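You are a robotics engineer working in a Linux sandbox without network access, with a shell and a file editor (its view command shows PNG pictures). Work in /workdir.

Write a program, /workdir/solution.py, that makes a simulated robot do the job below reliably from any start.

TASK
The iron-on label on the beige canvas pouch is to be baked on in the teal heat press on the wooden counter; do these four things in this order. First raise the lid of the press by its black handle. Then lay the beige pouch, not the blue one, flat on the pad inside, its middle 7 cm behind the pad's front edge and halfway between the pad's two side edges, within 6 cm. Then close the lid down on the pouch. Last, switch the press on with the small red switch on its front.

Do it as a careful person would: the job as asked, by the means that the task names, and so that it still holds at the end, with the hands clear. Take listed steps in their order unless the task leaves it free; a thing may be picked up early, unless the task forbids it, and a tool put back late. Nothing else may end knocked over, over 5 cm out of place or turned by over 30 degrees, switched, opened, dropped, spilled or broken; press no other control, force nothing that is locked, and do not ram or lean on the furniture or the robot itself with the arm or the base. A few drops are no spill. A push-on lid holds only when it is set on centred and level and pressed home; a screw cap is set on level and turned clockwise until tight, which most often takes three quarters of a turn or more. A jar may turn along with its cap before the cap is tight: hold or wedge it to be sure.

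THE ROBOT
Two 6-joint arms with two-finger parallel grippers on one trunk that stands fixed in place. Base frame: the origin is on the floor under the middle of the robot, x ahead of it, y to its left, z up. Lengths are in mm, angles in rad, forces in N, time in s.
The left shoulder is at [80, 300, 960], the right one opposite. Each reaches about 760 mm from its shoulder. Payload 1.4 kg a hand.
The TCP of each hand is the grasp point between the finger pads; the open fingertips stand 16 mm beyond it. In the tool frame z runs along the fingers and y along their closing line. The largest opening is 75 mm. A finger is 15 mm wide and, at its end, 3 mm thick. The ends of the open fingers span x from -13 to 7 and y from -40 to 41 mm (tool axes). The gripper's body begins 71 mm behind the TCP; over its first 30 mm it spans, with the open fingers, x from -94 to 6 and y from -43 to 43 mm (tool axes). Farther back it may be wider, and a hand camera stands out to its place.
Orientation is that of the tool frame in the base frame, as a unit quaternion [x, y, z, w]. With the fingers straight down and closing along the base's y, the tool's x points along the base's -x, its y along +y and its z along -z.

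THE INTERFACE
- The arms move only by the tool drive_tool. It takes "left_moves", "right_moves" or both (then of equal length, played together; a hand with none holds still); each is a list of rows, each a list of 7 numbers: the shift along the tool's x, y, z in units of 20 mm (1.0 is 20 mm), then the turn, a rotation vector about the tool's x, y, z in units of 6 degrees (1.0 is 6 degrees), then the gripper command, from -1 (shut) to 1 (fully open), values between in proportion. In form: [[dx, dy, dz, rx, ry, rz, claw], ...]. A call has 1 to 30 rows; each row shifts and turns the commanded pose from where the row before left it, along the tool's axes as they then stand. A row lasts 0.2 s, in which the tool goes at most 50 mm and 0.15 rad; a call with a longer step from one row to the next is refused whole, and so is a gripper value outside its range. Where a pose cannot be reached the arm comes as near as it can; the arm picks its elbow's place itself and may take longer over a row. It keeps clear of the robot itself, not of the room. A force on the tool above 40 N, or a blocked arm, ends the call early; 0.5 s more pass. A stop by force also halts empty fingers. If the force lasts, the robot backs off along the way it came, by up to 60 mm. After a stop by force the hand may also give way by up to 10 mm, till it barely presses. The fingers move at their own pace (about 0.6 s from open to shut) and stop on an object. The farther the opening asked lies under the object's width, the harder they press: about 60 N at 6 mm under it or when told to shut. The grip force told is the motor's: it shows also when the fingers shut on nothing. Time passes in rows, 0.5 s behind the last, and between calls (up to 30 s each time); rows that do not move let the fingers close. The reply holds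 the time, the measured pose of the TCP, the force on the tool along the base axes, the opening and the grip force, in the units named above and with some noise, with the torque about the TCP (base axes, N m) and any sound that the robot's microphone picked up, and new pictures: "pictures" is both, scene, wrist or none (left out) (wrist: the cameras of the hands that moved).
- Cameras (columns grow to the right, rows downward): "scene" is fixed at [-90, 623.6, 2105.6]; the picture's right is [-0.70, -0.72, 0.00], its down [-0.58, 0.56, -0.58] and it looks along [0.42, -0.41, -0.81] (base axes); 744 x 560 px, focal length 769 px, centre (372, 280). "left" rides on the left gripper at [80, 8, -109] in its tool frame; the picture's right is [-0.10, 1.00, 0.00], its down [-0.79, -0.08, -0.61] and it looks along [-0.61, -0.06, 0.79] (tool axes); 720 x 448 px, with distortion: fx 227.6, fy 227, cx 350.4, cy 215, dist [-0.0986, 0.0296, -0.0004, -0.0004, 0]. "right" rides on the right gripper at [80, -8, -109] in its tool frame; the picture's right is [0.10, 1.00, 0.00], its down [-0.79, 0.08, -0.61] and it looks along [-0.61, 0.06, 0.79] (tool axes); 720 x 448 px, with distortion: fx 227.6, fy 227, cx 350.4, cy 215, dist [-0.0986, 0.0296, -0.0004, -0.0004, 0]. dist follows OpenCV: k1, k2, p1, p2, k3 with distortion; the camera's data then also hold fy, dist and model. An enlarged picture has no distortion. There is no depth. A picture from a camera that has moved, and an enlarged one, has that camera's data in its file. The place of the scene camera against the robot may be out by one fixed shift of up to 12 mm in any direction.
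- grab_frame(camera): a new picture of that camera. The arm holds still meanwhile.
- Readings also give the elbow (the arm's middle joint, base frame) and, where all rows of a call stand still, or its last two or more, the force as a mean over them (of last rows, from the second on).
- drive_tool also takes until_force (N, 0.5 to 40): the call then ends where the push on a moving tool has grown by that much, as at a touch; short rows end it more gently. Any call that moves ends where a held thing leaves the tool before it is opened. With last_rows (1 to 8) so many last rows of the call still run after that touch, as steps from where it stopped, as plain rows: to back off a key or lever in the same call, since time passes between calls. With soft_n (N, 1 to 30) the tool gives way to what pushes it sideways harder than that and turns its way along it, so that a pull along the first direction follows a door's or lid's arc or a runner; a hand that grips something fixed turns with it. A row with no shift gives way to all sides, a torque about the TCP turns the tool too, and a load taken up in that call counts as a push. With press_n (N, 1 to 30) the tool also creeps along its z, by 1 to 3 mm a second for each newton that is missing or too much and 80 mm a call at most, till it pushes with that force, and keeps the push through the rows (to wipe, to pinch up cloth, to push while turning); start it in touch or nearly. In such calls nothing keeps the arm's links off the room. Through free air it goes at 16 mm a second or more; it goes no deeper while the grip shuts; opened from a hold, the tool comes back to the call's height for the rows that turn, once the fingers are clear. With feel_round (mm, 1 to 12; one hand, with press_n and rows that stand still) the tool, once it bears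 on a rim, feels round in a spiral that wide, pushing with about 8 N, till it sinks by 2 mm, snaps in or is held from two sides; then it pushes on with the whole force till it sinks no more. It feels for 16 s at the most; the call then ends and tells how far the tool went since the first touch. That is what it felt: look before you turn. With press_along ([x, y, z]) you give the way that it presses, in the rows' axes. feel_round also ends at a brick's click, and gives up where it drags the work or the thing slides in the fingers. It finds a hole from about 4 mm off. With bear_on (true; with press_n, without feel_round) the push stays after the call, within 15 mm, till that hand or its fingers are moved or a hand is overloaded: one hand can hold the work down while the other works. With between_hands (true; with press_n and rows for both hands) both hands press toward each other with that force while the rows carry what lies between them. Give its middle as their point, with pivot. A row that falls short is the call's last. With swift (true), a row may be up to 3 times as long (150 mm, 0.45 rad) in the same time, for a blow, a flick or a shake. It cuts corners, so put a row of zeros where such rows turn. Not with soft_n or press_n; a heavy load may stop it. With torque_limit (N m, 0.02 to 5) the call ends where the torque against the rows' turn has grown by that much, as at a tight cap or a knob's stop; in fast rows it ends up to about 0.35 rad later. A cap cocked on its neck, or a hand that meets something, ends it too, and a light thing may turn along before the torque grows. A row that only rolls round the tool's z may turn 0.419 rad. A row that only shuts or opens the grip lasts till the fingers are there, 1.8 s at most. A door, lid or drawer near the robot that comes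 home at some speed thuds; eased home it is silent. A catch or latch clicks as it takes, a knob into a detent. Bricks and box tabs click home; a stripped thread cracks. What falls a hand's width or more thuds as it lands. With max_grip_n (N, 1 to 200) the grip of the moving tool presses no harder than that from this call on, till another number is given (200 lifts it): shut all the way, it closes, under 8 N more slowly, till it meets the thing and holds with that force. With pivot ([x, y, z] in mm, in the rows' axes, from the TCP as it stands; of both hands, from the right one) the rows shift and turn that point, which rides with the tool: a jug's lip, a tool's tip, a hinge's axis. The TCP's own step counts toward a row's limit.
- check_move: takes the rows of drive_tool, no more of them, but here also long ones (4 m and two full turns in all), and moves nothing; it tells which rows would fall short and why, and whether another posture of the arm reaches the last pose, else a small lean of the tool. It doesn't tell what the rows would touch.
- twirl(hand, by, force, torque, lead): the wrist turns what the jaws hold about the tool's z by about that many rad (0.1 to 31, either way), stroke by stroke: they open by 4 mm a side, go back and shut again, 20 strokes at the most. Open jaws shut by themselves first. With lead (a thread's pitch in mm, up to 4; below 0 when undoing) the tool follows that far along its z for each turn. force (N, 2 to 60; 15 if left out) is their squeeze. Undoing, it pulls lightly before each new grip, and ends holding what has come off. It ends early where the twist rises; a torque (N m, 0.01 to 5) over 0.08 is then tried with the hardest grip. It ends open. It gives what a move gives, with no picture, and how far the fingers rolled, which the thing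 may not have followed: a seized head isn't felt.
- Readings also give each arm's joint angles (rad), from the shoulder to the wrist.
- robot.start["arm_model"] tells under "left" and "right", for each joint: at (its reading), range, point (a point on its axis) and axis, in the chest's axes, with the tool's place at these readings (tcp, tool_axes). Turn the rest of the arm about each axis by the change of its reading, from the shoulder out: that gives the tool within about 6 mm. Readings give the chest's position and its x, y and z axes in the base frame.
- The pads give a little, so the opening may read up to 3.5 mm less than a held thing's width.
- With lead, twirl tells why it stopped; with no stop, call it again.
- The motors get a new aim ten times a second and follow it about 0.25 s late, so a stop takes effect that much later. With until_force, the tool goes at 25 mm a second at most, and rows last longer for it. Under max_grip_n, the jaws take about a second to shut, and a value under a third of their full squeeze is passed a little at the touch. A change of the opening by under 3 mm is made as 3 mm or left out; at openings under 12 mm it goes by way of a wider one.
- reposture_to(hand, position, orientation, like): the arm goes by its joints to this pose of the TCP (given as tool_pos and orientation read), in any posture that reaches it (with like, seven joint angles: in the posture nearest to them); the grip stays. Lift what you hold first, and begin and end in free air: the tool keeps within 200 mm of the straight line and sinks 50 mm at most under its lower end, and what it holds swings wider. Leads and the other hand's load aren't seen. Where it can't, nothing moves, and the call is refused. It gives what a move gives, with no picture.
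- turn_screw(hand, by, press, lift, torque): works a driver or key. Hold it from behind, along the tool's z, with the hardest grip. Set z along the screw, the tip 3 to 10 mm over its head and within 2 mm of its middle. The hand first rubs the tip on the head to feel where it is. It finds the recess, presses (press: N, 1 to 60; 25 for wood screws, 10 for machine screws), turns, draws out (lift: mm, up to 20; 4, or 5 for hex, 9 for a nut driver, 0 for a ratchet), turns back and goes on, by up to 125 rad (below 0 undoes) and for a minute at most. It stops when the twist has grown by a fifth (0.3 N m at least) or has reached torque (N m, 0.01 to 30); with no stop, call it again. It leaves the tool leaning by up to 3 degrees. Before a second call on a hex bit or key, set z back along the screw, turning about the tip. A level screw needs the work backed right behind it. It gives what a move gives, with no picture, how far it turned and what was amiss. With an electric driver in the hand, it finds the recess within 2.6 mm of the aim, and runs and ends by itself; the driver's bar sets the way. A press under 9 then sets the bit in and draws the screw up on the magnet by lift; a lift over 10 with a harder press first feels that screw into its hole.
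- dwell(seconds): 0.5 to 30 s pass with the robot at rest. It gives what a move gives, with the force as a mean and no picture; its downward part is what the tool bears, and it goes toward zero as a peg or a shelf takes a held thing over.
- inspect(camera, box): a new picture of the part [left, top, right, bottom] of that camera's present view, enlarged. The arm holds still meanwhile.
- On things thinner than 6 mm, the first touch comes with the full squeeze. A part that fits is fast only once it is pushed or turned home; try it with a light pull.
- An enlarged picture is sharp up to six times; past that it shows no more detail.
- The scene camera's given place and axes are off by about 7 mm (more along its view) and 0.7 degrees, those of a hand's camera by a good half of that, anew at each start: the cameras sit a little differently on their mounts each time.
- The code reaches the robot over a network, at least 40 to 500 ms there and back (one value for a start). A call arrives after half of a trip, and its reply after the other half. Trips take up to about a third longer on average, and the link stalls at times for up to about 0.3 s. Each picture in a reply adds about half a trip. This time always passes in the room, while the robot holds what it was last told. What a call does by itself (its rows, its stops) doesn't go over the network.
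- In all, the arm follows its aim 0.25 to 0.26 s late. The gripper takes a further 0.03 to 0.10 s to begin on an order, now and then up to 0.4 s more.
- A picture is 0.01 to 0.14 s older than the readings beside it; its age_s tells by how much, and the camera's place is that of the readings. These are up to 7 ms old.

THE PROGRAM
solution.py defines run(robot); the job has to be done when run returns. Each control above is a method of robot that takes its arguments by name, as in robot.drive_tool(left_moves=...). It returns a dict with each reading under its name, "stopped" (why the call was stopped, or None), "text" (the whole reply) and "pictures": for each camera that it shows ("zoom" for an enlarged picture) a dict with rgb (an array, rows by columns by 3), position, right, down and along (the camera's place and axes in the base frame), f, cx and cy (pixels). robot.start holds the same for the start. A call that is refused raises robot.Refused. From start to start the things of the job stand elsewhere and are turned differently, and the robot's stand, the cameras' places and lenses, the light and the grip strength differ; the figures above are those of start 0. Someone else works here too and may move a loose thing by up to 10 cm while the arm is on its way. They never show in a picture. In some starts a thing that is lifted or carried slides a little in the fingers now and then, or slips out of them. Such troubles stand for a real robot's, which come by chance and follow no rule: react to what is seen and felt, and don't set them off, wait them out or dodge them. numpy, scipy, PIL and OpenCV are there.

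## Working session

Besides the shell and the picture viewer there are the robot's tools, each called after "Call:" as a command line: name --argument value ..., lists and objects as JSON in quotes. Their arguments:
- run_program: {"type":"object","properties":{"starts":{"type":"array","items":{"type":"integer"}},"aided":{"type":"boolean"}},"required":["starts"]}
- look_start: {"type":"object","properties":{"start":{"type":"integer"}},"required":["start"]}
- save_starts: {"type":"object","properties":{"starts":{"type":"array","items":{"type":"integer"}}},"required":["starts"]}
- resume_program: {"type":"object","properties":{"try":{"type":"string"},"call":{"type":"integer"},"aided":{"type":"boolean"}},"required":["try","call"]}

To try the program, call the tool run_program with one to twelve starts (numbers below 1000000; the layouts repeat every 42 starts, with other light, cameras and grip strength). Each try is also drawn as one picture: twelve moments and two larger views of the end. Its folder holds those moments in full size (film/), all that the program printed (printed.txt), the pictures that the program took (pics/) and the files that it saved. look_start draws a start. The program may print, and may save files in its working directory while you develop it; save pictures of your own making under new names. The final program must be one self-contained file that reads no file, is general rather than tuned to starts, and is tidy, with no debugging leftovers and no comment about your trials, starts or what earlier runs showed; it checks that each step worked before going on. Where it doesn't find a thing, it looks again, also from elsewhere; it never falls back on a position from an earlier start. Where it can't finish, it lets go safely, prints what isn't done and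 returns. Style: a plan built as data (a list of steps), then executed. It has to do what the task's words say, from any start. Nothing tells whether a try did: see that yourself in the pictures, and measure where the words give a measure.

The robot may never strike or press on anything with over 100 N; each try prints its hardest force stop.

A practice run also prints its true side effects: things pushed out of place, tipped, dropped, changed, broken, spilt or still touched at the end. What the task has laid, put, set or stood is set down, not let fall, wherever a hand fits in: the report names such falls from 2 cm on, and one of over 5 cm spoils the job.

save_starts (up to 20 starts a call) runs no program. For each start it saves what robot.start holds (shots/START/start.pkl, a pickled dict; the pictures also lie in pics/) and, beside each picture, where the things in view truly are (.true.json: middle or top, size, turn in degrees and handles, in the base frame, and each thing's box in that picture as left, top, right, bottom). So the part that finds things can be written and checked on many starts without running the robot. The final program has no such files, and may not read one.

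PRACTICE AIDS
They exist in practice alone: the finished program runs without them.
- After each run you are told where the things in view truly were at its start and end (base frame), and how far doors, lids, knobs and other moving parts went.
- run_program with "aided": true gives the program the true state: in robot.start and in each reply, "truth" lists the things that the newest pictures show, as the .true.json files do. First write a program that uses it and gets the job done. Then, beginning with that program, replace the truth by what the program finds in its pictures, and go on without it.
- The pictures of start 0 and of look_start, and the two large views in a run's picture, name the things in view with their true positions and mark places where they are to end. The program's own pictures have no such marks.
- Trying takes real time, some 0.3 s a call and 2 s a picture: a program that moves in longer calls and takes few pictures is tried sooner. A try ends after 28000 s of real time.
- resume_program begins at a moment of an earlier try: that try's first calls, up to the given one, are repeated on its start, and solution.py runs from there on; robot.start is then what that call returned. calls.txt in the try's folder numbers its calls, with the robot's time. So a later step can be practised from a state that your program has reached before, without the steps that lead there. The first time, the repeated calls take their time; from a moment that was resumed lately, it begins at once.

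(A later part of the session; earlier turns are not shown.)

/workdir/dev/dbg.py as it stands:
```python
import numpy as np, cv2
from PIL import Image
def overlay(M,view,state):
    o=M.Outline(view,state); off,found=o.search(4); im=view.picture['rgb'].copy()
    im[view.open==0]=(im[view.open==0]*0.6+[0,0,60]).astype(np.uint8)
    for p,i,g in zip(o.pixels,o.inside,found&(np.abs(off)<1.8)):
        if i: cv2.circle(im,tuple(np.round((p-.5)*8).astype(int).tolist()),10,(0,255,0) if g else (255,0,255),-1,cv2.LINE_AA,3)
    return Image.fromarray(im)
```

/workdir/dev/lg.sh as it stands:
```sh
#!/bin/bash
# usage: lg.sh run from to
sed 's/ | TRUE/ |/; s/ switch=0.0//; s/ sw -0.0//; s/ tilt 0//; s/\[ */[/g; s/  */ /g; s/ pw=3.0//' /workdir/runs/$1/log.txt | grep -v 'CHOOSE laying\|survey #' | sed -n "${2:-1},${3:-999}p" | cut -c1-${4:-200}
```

```bash
cd /workdir; sed -n 860,1300p dev/main.py
```

```text
        spread = {**camera_spread(arm.doubt, arm.doubt / 4), "lid": 0.7}
        if seen:
            match = register(view, self.state, {**spread, **pouch_spread(2.5, 1)})
        else:
            match = register(view, without_pouch(self.state), spread)
            found = None if arm.load is not None else find_pouch(view, match.state, spread)
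            if found is None and "pouch_u" in self.state:
                kept = refine(view, {**self.state, **match.state}, self.state,
                              {**spread, **pouch_spread(3, 1.5)}, (9, 7, 5, 4))
                found = kept if shows_label(kept, 12) else None
            match = found or match
        if match.weights @ match.good < max(25, 0.35 * match.weights.sum()):
            raise Setback(f"the {arm.hand} hand's picture does not show the press clearly")
        correction = correction_in(match.state)
        arm.shift = arm.shift + correction[:3]
        arm.spin = Rotation.from_rotvec(np.radians(correction[3:])).as_matrix() @ arm.spin
        arm.doubt = 10.0
        self.state = {key: value for key, value in match.state.items() if key not in CAMERA_KEYS}
        return view, match

    def obstacles(self, state, arms=()):
        """The press, the counter, room for what else stands on it, the robot's trunk and given arms."""
        def block(low, high, origin=np.zeros(3), axes=np.eye(3)):
            low, high = np.array(low, float), np.array(high, float)
            return Box("", None, origin + axes @ (low + high) / 2, axes, (high - low) / 2, 0)

        edge, base = state["edge"], (-self.origin @ self.frame, self.frame.T)
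        boxes = model(state) + [
            block((edge, -2000, -900), (700, 2000, 0)),
            block((edge + 30, 230, 0), (700, 2000, 140)),
            block((edge, -2000, 0), (700, -490, 25)),
            block((-90, -390, 0), (150, 390, 900), *base),
            block((-60, -60, 0), (60, 60, 2100), *base),
        ]
        for arm in arms:
            centres, radii = arm.spheres(arm.joints, arm.opening)
            boxes += [block(centre - 45, centre + 45) for centre in [*centres[radii > 0], arm.pose[0]]]
        return stacked(boxes)

    def choose(self, plan, keys):
        """Of the moves that plan makes from the keys, the one that suits an arm best: (cost, key, move)."""
        best, scenery = (np.inf, None, None), {}
        moves = [(move.cost + self.tried[plan.__name__, key], key, move)
                 for key in keys for move in [plan(*key)] if move]
        for cost, key, move in sorted(moves, key=lambda entry: entry[0]):
            if cost >= best[0]:
                break
            arm, postures = move.arm, []
            for pose in move.poses:
                postures.append(arm.solve(pose))
                if postures[-1] is None:
                    break
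            if postures[-1] is None:
                continue
            margin = min(map(arm.chain.margin, postures))
            cost += 4 * max(0, 1 - margin / 0.35) ** 2 + 0.15 * np.abs(postures[0] - arm.joints).max()
            cost += 0 if arm.is_near(move.poses[0], 60, 10) else 1
            if cost >= best[0]:
                continue
            room = np.inf
            for joints, lid in zip(postures, move.lids or [self.state["lid"]] * len(postures)):
                if lid not in scenery:
                    scenery[lid] = self.obstacles({**without_pouch(self.state), "lid": lid})
                room = min(room, arm.room(joints, move.opening, scenery[lid], tips=False))
            cost += 4 * max(0, 1 - room / 25) ** 2
            if room > 4 and cost < best[0]:
                best = cost, key, move
        return best

    def approach(self, plan, keys):
        """Take a hand to the viewpoint of the best move and look; choose again until the choice stands."""
        looked = None
        for _ in range(4):
            _, key, move = self.choose(plan, keys)
            if move is None:
                raise Setback("no arm can reach it")
            if move.arm is looked and move.arm.is_near(move.poses[0], 60, 10):
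                self.tried[plan.__name__, key] += 0.4
                return key, move
            for arm in self.arms:
                if arm is not move.arm:
                    arm.park()
            try:
                move.arm.travel(move.arm.solve(move.poses[0]), move.opening)
                self.look(move.arm)
            except Setback:
                self.tried[plan.__name__, key] += 2
                raise
            looked = move.arm
        raise Setback("the view keeps changing")

    def pouch(self):
        if "pouch_u" not in self.state:
            raise Setback("the pouch is not where it was")
        return pouch_pose(self.state)


# ------------------------------------------------------------------------------------- steps

def shifted(pose, shift):
    return pose[0] + shift, pose[1]


def backed(pose, distance):
    return shifted(pose, -distance * pose[1][:, 2])


def swing_lid(cell, target):
    """Take the handle between the jaws and lead it round the hinge to the target angle."""
    way = np.sign(target - cell.state["lid"])
    depth = 4 if way > 0 else 9

    def on_bar(lid, side, yaw, pitch, tipping, v):
        axes = turn(V, np.radians(tipping * lid / LID_AIM)) @ tool_axes(pitch, yaw, side, across=V)
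        return bar_at(lid) + v * V + depth * axes[:, 2], axes

    def handle(arm, side, yaw, pitch, tipping, v):
        lids = np.linspace(cell.state["lid"], target, 4)
        poses = [on_bar(lid, side, yaw, pitch, tipping, v) for lid in lids]
        cost = (yaw / 45) ** 2 + (v / 50) ** 2 + (LID_AIM - tipping) / 60 + ((pitch - 15) / 30) ** 2
        return Move(cost, arm, 56, [backed(poses[0], 90), *poses, backed(poses[-1], 80)], [lids[0], *lids, lids[-1]])

    def tangent(lid):
        return way * unit(np.cross(V, bar_at(lid) - HINGE))

    def lid_in_hand():
        return np.degrees(angle_about(V, BAR - HINGE, arm.pose[0] - offset - HINGE))

    def lead_to(end, step):
        lids = np.linspace(lid_in_hand(), end, 8)
        error = arm.pose[0] - on_bar(lids[0], *key[1:])[0]
        arm.follow([shifted(on_bar(lid, *key[1:]), error) for lid in lids], step, [LID_DRAG * tangent(lid) for lid in lids])

    keys = list(itertools.product(cell.arms, (1, -1), range(-45, 46, 15), (0, 10, 20, 30), (-40, -20, 0, 20), (-25, 0, 25)))
    key, move = cell.approach(handle, keys)
    arm = move.arm
    arm.reach(backed(move.poses[1], 45), tolerance=5)
    cell.look(arm)
    move = handle(*key)
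    arm.way_back = [], move.opening, [-75 * move.poses[1][1][:, 2]]
    arm.reach(move.poses[1], step=8, tolerance=4)
    arm.grip(0, force=20)
    if abs(arm.read("width") - BAR_WIDTH) > 6:
        raise Setback("the handle is not between the fingers")
    offset = arm.pose[0] - bar_at(cell.state["lid"])
    if way > 0:
        for force in CATCH_FORCES:
            if lid_in_hand() < 3:
                arm.push(force * (tangent(0) + 0.4 * U), 12)
        if lid_in_hand() < 3:
            raise Setback("the lid does not come free")
    arm.way_back = [], move.opening, [-75 * move.poses[-1][1][:, 2]]
    if way > 0:
        lead_to((lid_in_hand() + target) / 2, 20)
        lead_to(target, 14)
    else:
        for lid in (28, 8):
            if lid_in_hand() > lid:
                lead_to(lid, 20)
        lead_to(target, 5)
        arm.push(SHUTTING_FORCE * tangent(0), 5)
    arm.push(np.zeros(3), 20)
    cell.state["lid"] = lid_in_hand()
    arm.let_go()
    cell.look(arm)


def search_pouch(cell):
    """If the pouch is not in view, clear the view; then look from above, part by part of the counter."""
    if "pouch_u" not in cell.state:
        clear_hands(cell)
    for spot in SEARCH_SPOTS:
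        def gaze(arm, side, yaw, pitch, distance):
            pose = np.array(spot, float), tool_axes(pitch, yaw, side)
            return Move(((pitch - 45) / 20) ** 2 + (distance / 300), arm, 0,
                        [shifted(backed(pose, distance), -40 * pose[1][:, 0])])

        if "pouch_u" in cell.state:
            return
        cell.approach(gaze, list(itertools.product(cell.arms, (1, -1), range(-60, 61, 20), (30, 45, 60), (220, 300))))
    cell.pouch()


def slide_pouch(cell, destination):
    """Press the shut fingers on the pouch's middle and slide it along what it lies on."""
    def stroke(arm, side, yaw, pitch):
        centre, _ = cell.pouch()
        axes = tool_axes(pitch, yaw, side)
        touch = centre + (POUCH_HALF[2] + 2) * W - axes @ (-3, 0, FINGER_TIP), axes
        end = shifted(touch, np.r_[destination - centre[:2], 0])
        cost = ((pitch - 50) / 20) ** 2 + (yaw / 70) ** 2
        return Move(cost, arm, 0, [shifted(backed(touch, 100), 50 * W), touch, end, shifted(backed(end, 100), 50 * W)])

    level = cell.state["pouch_w"]
    key, move = cell.approach(stroke, list(itertools.product(cell.arms, (1, -1), range(-60, 61, 15), (35, 45, 55, 65))))
    arm = move.arm
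    arm.reach(shifted(move.poses[1], 30 * W), step=20, tolerance=6)
    before = cell.pouch()[0]
    cell.look(arm)
    if np.linalg.norm(cell.pouch()[0] - before) > 15 or cell.state["pouch_w"] != level:
        raise Setback("the pouch has been moved")
    _, touch, end, away = stroke(*key).poses
    arm.way_back = [], 0, [60 * W]
    arm.reach(shifted(touch, 10 * W))
    press, none = -SLIDE_PRESS * W, np.zeros(3)
    arm.follow([touch, touch, end, end, shifted(end, 25 * W)], 7,
               [none, press, press + SLIDE_DRAG * unit(end[0] - touch[0]), none, none])
    arm.way_back = None
    arm.follow([away])
    cell.look(arm)


def pinch_pose(centre, axes, edge, side, yaw, pitch, v):
    """Jaws round the part of a pouch that overhangs the counter, and how far they overlap it."""
    tool = tool_axes(pitch, yaw, side)
    ahead = turn(W, np.radians(yaw)) @ U
    corners = np.array([(-13, 0, FINGER_TIP), (7, 0, FINGER_TIP)]) @ tool.T
    position = np.array([edge - EDGE_GAP - corners[:, 0].max(), centre[1] + v, centre[2]])
    local, backward = (position + corners - centre) @ axes[:, :2], -ahead @ axes[:, :2]
    if (np.abs(local) > POUCH_HALF[:2] - 8).any():
        return None, 0
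    overlap = ((POUCH_HALF[:2] - np.sign(backward) * local) / np.maximum(np.abs(backward), 1e-6)).min()
    far_end = (centre - position) @ ahead + np.abs(ahead @ axes) @ POUCH_HALF
    return (position + far_end * np.tan(np.radians(pitch)) * W, tool), overlap


def laying_poses(hold, side, yaw, pitch):
    """Above and on the pad for a pouch held at `hold` (tool axes), and how far it stays short of the goal."""
    tool = tool_axes(pitch, yaw, side)
    tips = np.array([(-13, 0, FINGER_TIP), (7, 0, FINGER_TIP)]) @ tool[0]
    u, v = GOAL - tool[:2] @ hold
    short = max(0, u + tips.max() + PAD_GAP - PAD_FRONT)
    w = PAD_TOP + POUCH_HALF[2] + (hold[2] + POUCH_HALF[0]) * np.sin(np.radians(pitch))
    down = np.array([u - short, v, w]), tool
    free = np.array([u - short, v, PAD_TOP + POUCH_HALF[2] + 4]), tool
    return [shifted(down, CARRY_HEIGHT * W), down, free, shifted(free, -90 * turn(W, np.radians(yaw)) @ U)], short


def best_laying(cell, arm, side, hold):
    def laying(yaw, pitch):
        poses, short = laying_poses(hold, side, yaw, pitch)
        return Move((short / 30) ** 2 + (pitch / 5) ** 2 + (yaw / 90) ** 2, arm, 34, poses)

    return cell.choose(laying, list(itertools.product(range(-60, 61, 10), (0, 4, 8))))


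def pinching(cell, centre, arm, side, yaw, pitch, v):
    """The move that takes a pouch lying at centre by its overhang and lifts it over the counter."""
    pose, overlap = pinch_pose(centre, cell.pouch()[1], cell.state["edge"], side, yaw, pitch, v)
    if overlap < 20:
        return None
    hold = (centre - pose[0]) @ tool_axes(0, yaw, side)
    cost = (max(0, 32 - overlap) / 8) ** 2 + (pitch / 5) ** 2 + (hold[0] / 45) ** 2 + (yaw / 60) ** 2
    lifts = [shifted(pose, shift) for shift in ((0, 0, 15), (25, 0, 45), (60, 0, PAD_TOP + CARRY_HEIGHT))]
    return Move(cost, arm, 40, [shifted(backed(pose, 45), 120 * W), backed(pose, overlap + 20), pose, *lifts])


def carry_pouch(cell, pinch, keys):
    """Pinch the pouch's overhang, carry it over counter and press, and set it down on the pad."""
    key, move = cell.approach(pinch, keys)
    arm, side = key[:2]
    arm.reach(shifted(move.poses[1], 65 * W), step=20, tolerance=8)
    cell.look(arm)
    move = pinch(*key)
    if move is None:
        raise Setback("the pouch no longer overhangs there")
    _, before, at, *lifts = move.poses
    centre, axes = cell.pouch()
    level = np.r_[1, 1, 0] * (at[0] - centre) + centre - at[0]
    arm.reach(shifted(before, level))
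    arm.way_back = [], move.opening, [before[0] - at[0]]
    arm.reach(shifted(at, level), step=8)
    arm.reach(at)
    arm.grip(0)
    if not EMPTY < arm.read("width") < 10:
        raise Setback("the pouch is not between the fingers")
    position, tool = arm.pose
    flat = tool_axes(0, np.degrees(np.arctan2(tool[1, 2], tool[0, 2])), side)
    hold = (centre - position) @ flat * (1, 0, 1)
    arm.load = hold + np.array(list(itertools.product((-1, 1), repeat=3))) * POUCH_HALF @ axes.T @ flat
    cell.state = without_pouch(cell.state)
    arm.way_back = [lifts[0], at], move.opening, [before[0] - at[0]]
    _, _, laying = best_laying(cell, arm, side, hold)
    if laying is None:
        raise Setback("the pad is out of reach")
    arm.follow(lifts, 12)
    arm.way_back = [*lifts[::-1], at], move.opening, [before[0] - at[0]]
    above, down, free, clear = laying.poses
    arm.reach(above, step=20, tolerance=6)
    cell.look(arm)
    if arm.read("width") < EMPTY:
        raise Setback("the pouch has slipped out")
    arm.reach(above, tolerance=4)
    arm.way_back = [down], laying.opening, [free[0] - down[0], clear[0] - down[0]]
    arm.reach(down, step=6, tolerance=4)
    arm.let_go()
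    arm.follow([shifted(arm.pose, 90 * W)])
    cell.look(arm)


def move_pouch(cell):
    """Bring the pouch one stage on: to the counter's edge, from there to the pad, there to the goal."""
    search_pouch(cell)
    centre, axes = cell.pouch()
    if centre[2] > PAD_TOP:
        slide_pouch(cell, GOAL)
        return
    nominal = np.array([0, 0, 65.0])
    extra = {(arm, side): best_laying(cell, arm, side, nominal)[0] for arm in cell.arms for side in (1, -1)}
    keys = [(*grip, *rest) for grip in extra if extra[grip] < np.inf
            for rest in itertools.product(range(-45, 46, 15), (0, 4, 8), range(-75, 76, 15))]

    def pinch_from(spot, arm, side, *rest):
        move = pinching(cell, cell.pouch()[0] if spot is None else np.array(spot), arm, side, *rest)
        if move is None:
            return None
        sliding = 0 if spot is None else SLIDE_COST + np.linalg.norm(spot - centre) / 100
        return move._replace(cost=move.cost + extra[arm, side] + sliding)

    def pinch(*key):
        return pinch_from(None, *key)

    along, across = np.abs(axes[:2]) @ POUCH_HALF
    inside = np.clip(along - 55, *SAFE_INSIDE)
    spots = [(cell.state["edge"] + inside, v, centre[2]) for v in np.arange(-175 - across, -470 + across, -25)]
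    _, key, _ = cell.choose(pinch_from, [(spot, *key) for spot in [None, *spots] for key in keys])
    if key is None:
        raise Setback("no arm can take the pouch")
    if key[0] is None:
        carry_pouch(cell, pinch, keys)
    else:
        slide_pouch(cell, np.array(key[0][:2]))


def read_switch(cell, arm):
    view, match = cell.look(arm)
    scores = [Outline(view, {**match.state, "switch": angle}).agreement(correction_in(match.state), 3)
              for angle in (0.0, SWITCH_ON)]
    if abs(scores[1] - scores[0]) > 2:
        cell.state["switch"] = SWITCH_ON * np.argmax(scores)


def flip_switch(cell):
    """Slip the lower fingertip under the switch's lever and lift it."""
    opening = 64

    def shovel(arm, side, yaw, pitch):
        axes = tool_axes(pitch, yaw, side)
        tip = axes @ (-3, 0, FINGER_TIP) - (opening / 2 + 3) * np.sign(axes[2, 1]) * axes[:, 1]
        under = np.array([-7 - 10 * abs(np.sin(np.radians(yaw))), SWITCH_PIVOT[1], 5]) - tip, axes
        ahead = turn(W, np.radians(yaw)) @ U
        cost = ((pitch - 22) / 6) ** 2 + (yaw / 20) ** 2
        return Move(cost, arm, opening, [shifted(under, 35 * W - 70 * ahead), shifted(under, -32 * ahead), under,
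                                         shifted(under, 20 * W)])

    key, move = cell.approach(shovel, list(itertools.product(cell.arms, (1, -1), range(-30, 31, 10), (18, 22, 26))))
    arm, (back, before, under, _) = move.arm, move.poses
    arm.reach(shifted(before, 8 * W))
    read_switch(cell, arm)
    if switch_is_on(cell):
        arm.follow([back])
        return
    arm.reach(before, tolerance=2.5)
    arm.way_back = [], opening, [(back[0] - under[0]) * (1, 1, 0)]
    arm.reach(under, step=6, tolerance=3.5)
    lifted = shifted(under, 14 * W)
    arm.follow([lifted, lifted], 4, [np.zeros(3), SWITCH_FORCE * W])
    arm.let_go()
    read_switch(cell, arm)


def clear_hands(cell):
    for arm in cell.arms:
        arm.let_go()
    for arm in cell.arms:
        arm.park()
    cell.survey()


def lid_is_open(cell):
    return cell.state["lid"] > LID_OPEN


def pouch_is_laid(cell):
    if "pouch_u" not in cell.state:
        return False
    centre, _ = cell.pouch()
    return centre[2] > PAD_TOP and np.linalg.norm(centre[:2] - GOAL) < GOAL_TOLERANCE


def lid_is_shut(cell):
    return cell.state["lid"] < LID_SHUT


def switch_is_on(cell):
    return cell.state["switch"] == SWITCH_ON


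def hands_are_clear(cell):
    return all(arm.is_parked() for arm in cell.arms)


Step = namedtuple("Step", "name is_done act attempts")

PLAN = [
    Step("raise the lid", lid_is_open, partial(swing_lid, target=LID_AIM), 5),
    Step("lay the beige pouch on the pad", pouch_is_laid, move_pouch, 14),
    Step("close the lid", lid_is_shut, partial(swing_lid, target=0.0), 5),
    Step("switch the press on", switch_is_on, flip_switch, 6),
    Step("take the hands away", hands_are_clear, clear_hands, 3),
]


def carry_out(cell, step):
    """Attempt a step until it is seen to be done; whether it is."""
    troubled = False
    for _ in range(step.attempts):
        try:
            if troubled:
                troubled = False
                clear_hands(cell)
            if step.is_done(cell):
                return True
            step.act(cell)
        except (Setback, cell.robot.Refused) as reason:
            print(f"{step.name}: {reason}; looking again")
            troubled = True
    return step.is_done(cell)


def run(robot):
    left = list(PLAN)
    try:
        cell = Cell(robot)
        while left and carry_out(cell, left[0]):
            left.pop(0)
        if left:
            carry_out(cell, PLAN[-1])
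    except (Setback, robot.Refused) as reason:
        print(f"stopping: {reason}")
    print("not done: " + ", ".join(step.name for step in left) if left else "all steps are done")
```

```bash
cd /workdir; cat dev/wrap.py; dev/lg.sh 018_start4 | wc -l; dev/lg.sh 018_start4 1 999 220 | tail -60
```

```text
"""development wrapper: logs around main.py"""
import sys, time, functools, traceback
sys.path.insert(0,'/workdir/dev')
sys.modules.pop('main',None)
import numpy as np, main as M
from dbg import overlay
np.set_printoptions(precision=1,suppress=True,linewidth=220)
LOG=open('log.txt','w') if not getattr(sys,'offline',0) else sys.stdout
def log(*a): print(*a,file=LOG,flush=True)
def fmt(x):
    if isinstance(x,M.Arm): return x.hand
    if isinstance(x,(tuple,list)): return '('+' '.join(fmt(y) for y in x)+')'
    if isinstance(x,(float,np.floating)): return '%.1f'%x
    return str(x)
def st(s): return ' '.join('%s=%.1f'%(k.replace('pouch_','p'),v) for k,v in s.items() if k not in M.CAMERA_KEYS and k!='edge')
N=[0]; TR={}
def truth(cell):
    out=''
    for t in cell.readings.get('truth') or []:
        if t['name']=='heat press lid':
            TR['lid']=t['now']; v=M.unit(t['axis']); u=np.array([v[1],-v[0],0]); TR['A']=np.column_stack([u,v,M.W]); TR['O']=np.array(t['pivot'])-TR['A']@M.HINGE
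    for t in cell.readings.get('truth') or []:
        if t['name']=='heat press power switch': TR['sw']=t['now']
        if t['name']=='canvas pouch' and 'O' in TR:
            c=(np.array(t['centre'])-TR['O'])@TR['A']
            if abs(c[0]-387)>15: out+=' pouch %s yaw %.0f tilt %s'%(c,(t['yaw']-np.degrees(np.arctan2(TR['A'][1,0],TR['A'][0,0])))%180,t['tilt'])
    return (' | TRUE lid %s sw %s'%(TR.get('lid'),TR.get('sw'))+out) if TR else ''
_call=M.Cell.call
def call(self,control,**kw):
    N[0]+=1; r=_call(self,control,**kw)
    ex=[l for l in r['text'].split('\n') if not l.startswith(('left_','right_','time_s','chest','stops so far')) and 'joints allow' not in l and l.strip()]
    if ex and control!='grab_frame': log('     #%d'%N[0],[e[:200] for e in ex])
    return r
M.Cell.call=call
_aims=M.Arm.aims
def aims(self,poses,*a,**k):
    self.target=poses[-1] if poses else None; return _aims(self,poses,*a,**k)
M.Arm.aims=aims
_drive=M.Arm.drive
def drive(self,aims,**kw):
    r=_drive(self,aims,**kw); p,R=self.pose; t=getattr(self,'target',None) or (p,R); self.target=None
    log('  #%d %s t=%.0f %s p'%(N[0],self.hand[0],self.cell.readings['time_s'],sys._getframe(1).f_code.co_name[:4]+'/'+sys._getframe(2).f_code.co_name[:6]),p,'err',p-t[0],np.degrees(M.rotation_vector(R@t[1].T)),'w',self.read('width'),'F',np.round(self.read('contact_force')),'lead',np.degrees(self.lead),'m %.2f'%self.chain.margin(self.joints),truth(self.cell))
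    return r
M.Arm.drive=drive
_look=M.Cell.look
def look(self,arm):
    try: view,m=_look(self,arm)
    except M.Setback as e: log('LOOK FAILED',N[0],e); raise
    log('LOOK #%d'%N[0],arm.hand,'d',M.correction_in(m.state),'tot',arm.shift,np.degrees(M.rotation_vector(arm.spin)),'good %.0f/%.0f'%(m.weights@m.good,m.weights.sum()),'label %d/%d'%(m.good[m.names=='label'].sum(),(m.names=='label').sum()),st(self.state),truth(self))
    if not getattr(sys,'offline',0): overlay(M,view,m.state).save('ov%03d.jpg'%N[0],quality=85)
    return view,m
M.Cell.look=look
_survey=M.Cell.survey
def survey(self):
    r=_survey(self); log('  survey #%d'%N[0],r,st(self.state),truth(self)); return r
M.Cell.survey=survey
_choose=M.Cell.choose
def choose(self,plan,keys):
    t=time.process_time(); r=_choose(self,plan,keys); log('CHOOSE',plan.__name__,'%.2f'%r[0],fmt(r[1]),r[2] and 'base %.2f margin %.2f'%(r[2].cost,min(r[2].arm.chain.margin(r[2].arm.solve(p)) for p in r[2].poses)),'cpu %.1f'%(time.process_time()-t)); return r
M.Cell.choose=choose
_co=M.carry_out
def co(cell,step):
    log('=====',step.name); return _co(cell,step)
M.carry_out=co
def pr(*a): print(*a); log('!!!',*a)
M.print=pr
def run(robot):
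    try: M.run(robot)
    except Exception: log(traceback.format_exc()); raise
247
 #187 l t=356 foll/reach p [-33.2 -124.6 55.9] err [6.6 -2.2 12.4] [-1.5 -1.2 0.4] w 64.0 F [1. -2. 2.] lead [0.7 1.3 2.6 -0.8 0.6 -0.4] m 0.74 | lid 0.3 pouch [103. -4. 78.] yaw 106
 #188 l t=359 foll/reach p [-32.9 -123.8 54.3] err [7. -1.4 10.8] [-1. -1.7 0.4] w 64.0 F [-1. 1. 2.] lead [0.7 1.2 1.9 0.6 0.4 0.2] m 0.73 | lid 0.3 pouch [103. -4. 78.] yaw 106
 #189 l t=361 foll/reach p [-35.7 -121.8 49.2] err [4.1 0.7 5.7] [-0.6 -0.6 0.4] w 64.0 F [-4. 4. 2.] lead [0.7 1. 1.7 0.4 -0.3 0.3] m 0.73 | lid 0.3 pouch [103. -4. 78.] yaw 106
 #190 l t=362 foll/reach p [-34.6 -123.4 50.8] err [5.3 -0.9 7.3] [-1.1 -1. 0.3] w 64.0 F [-2. 2. 3.] lead [0.7 1.3 1.9 -0.1 0.2 0.2] m 0.74 | lid 0.3 pouch [103. -4. 78.] yaw 106
 #191 l t=364 foll/reach p [-19. -126.1 57.3] err [-10.7 -9.2 13.8] [1.9 0.7 -0.4] w 64.3 F [-19. 5. 7.] lead [-2.1 2.8 0.7 -4.3 -2.1 -0.5] m 0.75 | lid 0.2 pouch [103. -4. 78.] yaw 106
 #192 l t=367 foll/reach p [-5.9 -128. 63. ] err [2.4 -11.1 19.5] [-0.8 -2. -0.6] w 64.0 F [-10. -1. 8.] lead [-1.3 2.7 2.4 -1.2 -1. -0. ] m 0.77 | lid 0.2 pouch [103. -4. 78.] yaw 106
 #193 l t=370 foll/reach p [-3.8 -122.5 64. ] err [4.6 -5.7 20.5] [-1. -2.5 0.8] w 64.0 F [-6. -0. 6.] lead [-0.8 2.5 2.8 -0.4 -1.8 0.4] m 0.76 | lid 0.2 pouch [103. -4. 78.] yaw 106
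 #194 l t=373 foll/reach p [-3.6 -120.6 63.8] err [4.7 -3.8 20.3] [-0.8 -2.4 1. ] w 63.7 F [-3. -4. 6.] lead [-0.7 2.5 2.9 -0.5 -2. 0.5] m 0.75 | lid 0.2 pouch [103. -4. 78.] yaw 106
 #195 l t=375 foll/flip_s p [-3.3 -113.3 68.6] err [5. 3.5 11.1] [-0.6 -0.4 0.7] w 64.0 F [1. -2. -4.] lead [0.2 -1.1 1.6 -1.6 1. -0.6] m 0.78 | lid 0.3 pouch [103. -4. 78.] yaw 106
 #195 l t=375 let_/flip_s p [-3.3 -113.3 68.6] err [0. 0. 0.] [0. 0. 0.] w 64.0 F [1. -2. -4.] lead [0.2 -1.1 1.6 -1.6 1. -0.6] m 0.78 | lid 0.3 pouch [103. -4. 78.] yaw 106
 #196 l t=376 grip/let_go p [-3.3 -113.3 68.6] err [0. 0. 0.] [0. 0. 0.] w 64.0 F [1. -1. -4.] lead [0.2 -1.1 1.6 -1.6 1. -0.6] m 0.78 | lid 0.3 pouch [103. -4. 78.] yaw 106
 #197 l t=378 let_/flip_s p [-65.7 -125.1 82. ] err [6.6 0.4 13.4] [-1.3 -1.5 0.8] w 64.0 F [4. -4. -2.] lead [0.8 -0.4 2.2 0.6 0.4 0.4] m 0.68 | lid 0.2 pouch [103. -4. 78.] yaw 106
LOOK #199 left d [0.8 -0.7 -3. -0.3 -1.3 -0.3] tot [-28. 3.9 -0.1] [-5.1 -3.5 1.8] good 163/184 label 0/0 lid=-0.2 | lid 0.2 pouch [103. -4. 78.] yaw 106
CHOOSE shovel 2.69 (left 1 10 22) base 0.25 margin 0.64 cpu 0.1
 #200 l t=381 foll/travel p [-73.9 -130.9 89.9] err [5.9 -1.4 11.5] [-1.5 -1.6 0.5] w 64.0 F [4. -4. -2.] lead [0.8 -0.4 2.3 -0. 0.2 -0.1] m 0.64 | lid 0.2 pouch [103. -4. 78.] yaw 106
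LOOK #202 left d [0.5 -0.5 -4.5 -0.3 -1.8 -0.1] tot [-27.5 3.4 -4.7] [-5.4 -5.3 1.7] good 141/169 label 0/0 lid=-0.6 | lid 0.2 pouch [103. -4. 78.] yaw 106
CHOOSE shovel 2.70 (left 1 10 22) base 0.25 margin 0.65 cpu 0.1
 #203 l t=384 foll/reach p [-33.8 -124.7 66.4] err [8.7 -1.8 14.9] [-1.8 -1.8 0.4] w 64.0 F [-5. 5. 1.] lead [0.4 1.4 1.3 -0.3 -0. -0.3] m 0.71 | lid 0.2 pouch [103. -4. 78.] yaw 106
 #204 l t=387 foll/reach p [-38.8 -123.2 55.4] err [3.7 -0.3 3.9] [-0.3 -0.2 0.1] w 64.0 F [-0. 0. 3.] lead [0.6 1.3 2. 0.1 0.3 0.3] m 0.71 | lid 0.2 pouch [103. -4. 78.] yaw 106
 #205 l t=388 foll/reach p [-37.5 -124.1 57.2] err [5. -1.2 5.7] [-0.8 -0.7 0.2] w 64.0 F [2. -2. -0.] lead [0.7 0.2 2. -0.2 0.5 0.3] m 0.71 | lid 0.2 pouch [103. -4. 78.] yaw 106
 #206 l t=390 foll/reach p [-37.8 -123.4 57.1] err [4.7 -0.5 5.6] [-0.5 -0.7 0.4] w 64.0 F [1. -2. -1.] lead [0.6 0.3 2.1 0.3 0.4 0.4] m 0.70 | lid 0.2 pouch [103. -4. 78.] yaw 106
LOOK #208 left d [-0.6 1.3 8.6 0.6 3.8 0.2] tot [-28. 4.7 3.9] [-4.8 -1.5 2. ] good 134/160 label 0/0 lid=0.0 | lid 0.2 pouch [103. -4. 78.] yaw 106
 #209 l t=392 foll/reach p [-36.1 -124.9 54.9] err [6.4 -2. 11.5] [-1.2 -1.3 0.2] w 64.0 F [0. -1. 3.] lead [0.8 1.4 2.3 -0.6 0.7 -0.1] m 0.69 | lid 0.2 pouch [103. -4. 78.] yaw 106
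 #210 l t=395 foll/reach p [-36.3 -124.4 51.1] err [6.2 -1.5 7.7] [-0.9 -1.2 0.6] w 64.0 F [0. -0. 3.] lead [0.7 1.2 2.5 -0.4 0.3 0.3] m 0.68 | lid 0.2 pouch [103. -4. 78.] yaw 106
 #211 l t=396 foll/reach p [-37.2 -124.2 49.8] err [5.3 -1.3 6.4] [-0.7 -0.7 0.5] w 64.0 F [3. -1. -2.] lead [0.7 -0. 2.3 0. -0.4 0.1] m 0.68 | lid 0.2 pouch [103. -4. 78.] yaw 106
 #212 l t=398 foll/reach p [-36.4 -125.5 51.7] err [6.1 -2.6 8.3] [-1. -1.2 0.2] w 64.0 F [5. -5. -3.] lead [0.7 -0.1 2.5 -0.2 -0.3 -0. ] m 0.69 | lid 0.2 pouch [103. -4. 78.] yaw 106
 #213 l t=400 foll/reach p [-5.7 -121.5 65.5] err [5.2 -4.2 22.1] [-1.3 -2.2 0.8] w 64.0 F [-9. 4. 4.] lead [-0.3 2. 1.6 -0.3 -1.2 -0.3] m 0.72 | lid 0.2 pouch [103. -4. 78.] yaw 106
 #214 l t=403 foll/reach p [-6. -119.6 64.7] err [4.9 -2.3 21.3] [-0.5 -2.4 1.2] w 64.0 F [-4. 0. 6.] lead [-0.5 2.6 2.7 -0.5 -2.2 0.2] m 0.70 | lid 0.2 pouch [103. -4. 78.] yaw 106
 #215 l t=406 foll/reach p [-6.3 -118.5 64.5] err [4.6 -1.2 21.1] [-0.7 -2.5 1.6] w 63.7 F [-7. 1. 5.] lead [-0.5 2.5 2.7 -0.6 -2.6 0.5] m 0.70 | lid 0.2 pouch [103. -4. 78.] yaw 106
 #216 l t=409 foll/reach p [-6.4 -118. 64.4] err [4.6 -0.7 21. ] [-0.7 -2.6 1.8] w 63.7 F [-6. 1. 6.] lead [-0.5 2.5 2.7 -0.6 -2.6 0.5] m 0.70 | lid 0.2 pouch [103. -4. 78.] yaw 106
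 #217 l t=412 foll/flip_s p [-5.2 -113.7 75.3] err [5.8 3.6 17.9] [-0.9 -1.2 1.1] w 64.0 F [-3. 2. -2.] lead [0.3 -0.4 1.7 -1.2 0.4 -0.3] m 0.72 | lid 0.3 sw 0.0 pouch [103. -4. 78.] yaw 106
 #217 l t=412 let_/flip_s p [-5.2 -113.7 75.3] err [0. 0. 0.] [0. 0. 0.] w 64.0 F [-3. 2. -2.] lead [0.3 -0.4 1.7 -1.2 0.4 -0.3] m 0.72 | lid 0.3 sw 0.0 pouch [103. -4. 78.] yaw 106
 #218 l t=412 grip/let_go p [-5.1 -113.7 75.5] err [0. 0. 0.] [0. 0. 0.] w 64.0 F [-1. 0. -3.] lead [0.3 -0.4 1.7 -1.2 0.4 -0.3] m 0.72 | lid 0.3 pouch [103. -4. 78.] yaw 106
 #219 l t=414 let_/flip_s p [-67.5 -125.5 87.6] err [6.5 0.4 12.1] [-1. -1.5 0.3] w 64.0 F [3. -3. -1.] lead [0.9 -0.1 1.9 1.1 0.4 0.9] m 0.62 | lid 0.3 pouch [103. -4. 78.] yaw 106
LOOK #221 left d [0.3 -0.2 -0.9 -0.3 -0.4 -0.6] tot [-27.7 4.5 3. ] [-5. -1.8 1.3] good 158/183 label 0/0 lid=0.0 | lid 0.3 pouch [103. -4. 78.] yaw 106
CHOOSE shovel 2.84 (left 1 10 26) base 0.69 margin 0.66 cpu 0.1
 #222 l t=418 foll/travel p [-70.1 -131.9 94.1] err [7.1 -2.9 15.7] [-1.6 -1.9 0.5] w 64.0 F [4. -2. -2.] lead [0.7 -0.1 1.2 1.2 -0.6 0.8] m 0.65 | lid 0.3 pouch [103. -4. 78.] yaw 106
LOOK #224 left d [-0.7 -0.8 -8.8 -0.3 -4.6 0.7] tot [-28.4 3.7 -5.8] [-5.4 -6.4 1.9] good 142/171 label 0/0 lid=-0.6 | lid 0.3 pouch [103. -4. 78.] yaw 106
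CHOOSE shovel 2.83 (left 1 10 26) base 0.69 margin 0.71 cpu 0.1
 #225 l t=421 foll/reach p [-32.7 -123.7 64.8] err [7.1 -1.3 13.3] [-1.3 -1. 0.1] w 64.0 F [-4. 4. 0.] lead [0.2 1.4 1.3 0.2 -0.2 -0.1] m 0.77 | lid 0.3 pouch [103. -4. 78.] yaw 106
 #226 l t=423 foll/reach p [-34. -123.8 58.1] err [5.8 -1.4 6.6] [-0.9 -1. 0.2] w 64.0 F [-0. 0. 2.] lead [0.5 1.4 2.3 -0.3 0.3 0.2] m 0.76 | lid 0.3 pouch [103. -4. 78.] yaw 106
 #227 l t=425 foll/reach p [-35.7 -123.6 56.6] err [4.1 -1.1 5.1] [-0.5 -0.4 0.2] w 64.0 F [3. -2. 0.] lead [0.7 0.6 2.1 0.1 0.3 0.2] m 0.76 | lid 0.3 pouch [103. -4. 78.] yaw 106
 #228 l t=426 foll/reach p [-35.4 -124.3 58.2] err [4.4 -1.8 6.7] [-0.8 -0.7 0.3] w 64.0 F [2. -1. -1.] lead [0.6 -0.1 2.5 -1. 0.2 -0.4] m 0.76 | lid 0.3 pouch [103. -4. 78.] yaw 106
LOOK #230 left d [-0.4 1. 7.3 0.4 3.1 0.2] tot [-28.8 4.8 1.5] [-4.9 -3.3 2.3] good 147/173 label 0/0 lid=0.0 | lid 0.3 pouch [103. -4. 78.] yaw 106
 #231 l t=429 foll/reach p [-32.6 -125.9 55.7] err [7.2 -3.5 12.2] [-1.3 -1.5 0.2] w 64.0 F [2. -2. 1.] lead [0.6 1.1 2.6 -0.7 0.5 -0.2] m 0.75 | lid 0.3 pouch [103. -4. 78.] yaw 106
 #232 l t=431 foll/reach p [-34.8 -122.7 53.1] err [5. -0.2 9.6] [-0.5 -0.8 0.5] w 64.0 F [1. 0. 1.] lead [0.5 1.1 2.4 -0.3 0.2 0.2] m 0.74 | lid 0.3 pouch [103. -4. 78.] yaw 106
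 #233 l t=433 foll/reach p [-33.6 -124. 53.2] err [6.2 -1.5 9.7] [-1.3 -1.3 0.3] w 64.0 F [0. -0. 2.] lead [0.6 1.1 2.2 -0. -0.1 0.2] m 0.75 | lid 0.3 pouch [103. -4. 78.] yaw 106
 #234 l t=435 foll/reach p [-35. -123.5 52.9] err [4.8 -1. 9.4] [-0.6 -0.8 0.3] w 64.0 F [-1. 1. 0.] lead [0.6 1.1 2.3 -0.2 0.1 0. ] m 0.74 | lid 0.3 pouch [103. -4. 78.] yaw 106
 #235 l t=437 foll/reach p [-4.4 -124.9 62.4] err [3.9 -8. 18.9] [-1. -1.6 0.2] w 64.0 F [-9. 4. 3.] lead [-0.8 1.8 2. -2.1 -1. -0.6] m 0.77 | lid 0.2 pouch [103. -4. 78.] yaw 106
 #236 l t=440 foll/reach p [-2.5 -122.1 62.9] err [5.8 -5.3 19.4] [-0.4 -2.1 0.5] w 64.0 F [-4. -1. 6.] lead [-0.6 2.2 3.1 -1.4 -1.8 0.1] m 0.76 | lid 0.2 pouch [103. -4. 78.] yaw 106
 #237 l t=443 foll/reach p [-2.6 -121.7 62.8] err [5.7 -4.9 19.3] [-0.6 -2.3 0.8] w 64.0 F [-5. -1. 6.] lead [-0.6 2.2 3.1 -1.3 -1.9 0.5] m 0.76 | lid 0.2 pouch [103. -4. 78.] yaw 106
 #238 l t=446 foll/reach p [-2.8 -121. 62.7] err [5.5 -4.2 19.2] [-0.8 -2.4 1.2] w 64.0 F [-4. -1. 4.] lead [-0.6 2.1 3.2 -1.3 -2.2 0.4] m 0.76 | lid 0.2 pouch [103. -4. 78.] yaw 106
 #239 l t=448 foll/flip_s p [-3.8 -113.1 74.9] err [4.5 3.8 17.4] [-0.4 -1.2 1. ] w 64.0 F [-1. -0. -2.] lead [0.2 -0.7 1.8 -1.7 0.3 -1. ] m 0.77 | lid 0.2 pouch [103. -4. 78.] yaw 106
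 #239 l t=448 let_/flip_s p [-3.8 -113.1 74.9] err [0. 0. 0.] [0. 0. 0.] w 64.0 F [-1. -0. -2.] lead [0.2 -0.7 1.8 -1.7 0.3 -1. ] m 0.77 | lid 0.2 pouch [103. -4. 78.] yaw 106
 #240 l t=449 grip/let_go p [-3.8 -113.1 75. ] err [0. 0. 0.] [0. 0. 0.] w 64.0 F [-2. 0. -3.] lead [0. -0.7 1.8 -1.7 0.3 -1. ] m 0.77 | lid 0.3 pouch [103. -4. 78.] yaw 106
 #241 l t=451 let_/flip_s p [-67.1 -126.9 85.8] err [5.7 -1.6 10.8] [-1.4 -1.3 0.1] w 64.0 F [4. -3. -1.] lead [0.6 -0.2 2. 0.9 0.6 0.4] m 0.68 | lid 0.2 pouch [103. -4. 78.] yaw 106
LOOK #243 left d [0.7 -1.1 -4.7 -0.3 -1.9 -0.3] tot [-28.1 3.7 -3.1] [-5.2 -5.2 1.9] good 156/181 label 0/0 lid=-0.4 | lid 0.2 pouch [103. -4. 78.] yaw 106
===== take the hands away
 #245 l t=462 foll/travel p [-309.5 335.3 229.9] err [-2.9 -1.8 -4.4] [-1.5 -1.6 0.6] w 64.0 F [-2. 1. -2.] lead [1.8 0. -1.8 1. 2.1 -1.7] m 0.92 | lid 0.2 pouch [103. -4. 78.] yaw 106
!!! not done: switch the press on, take the hands away
```

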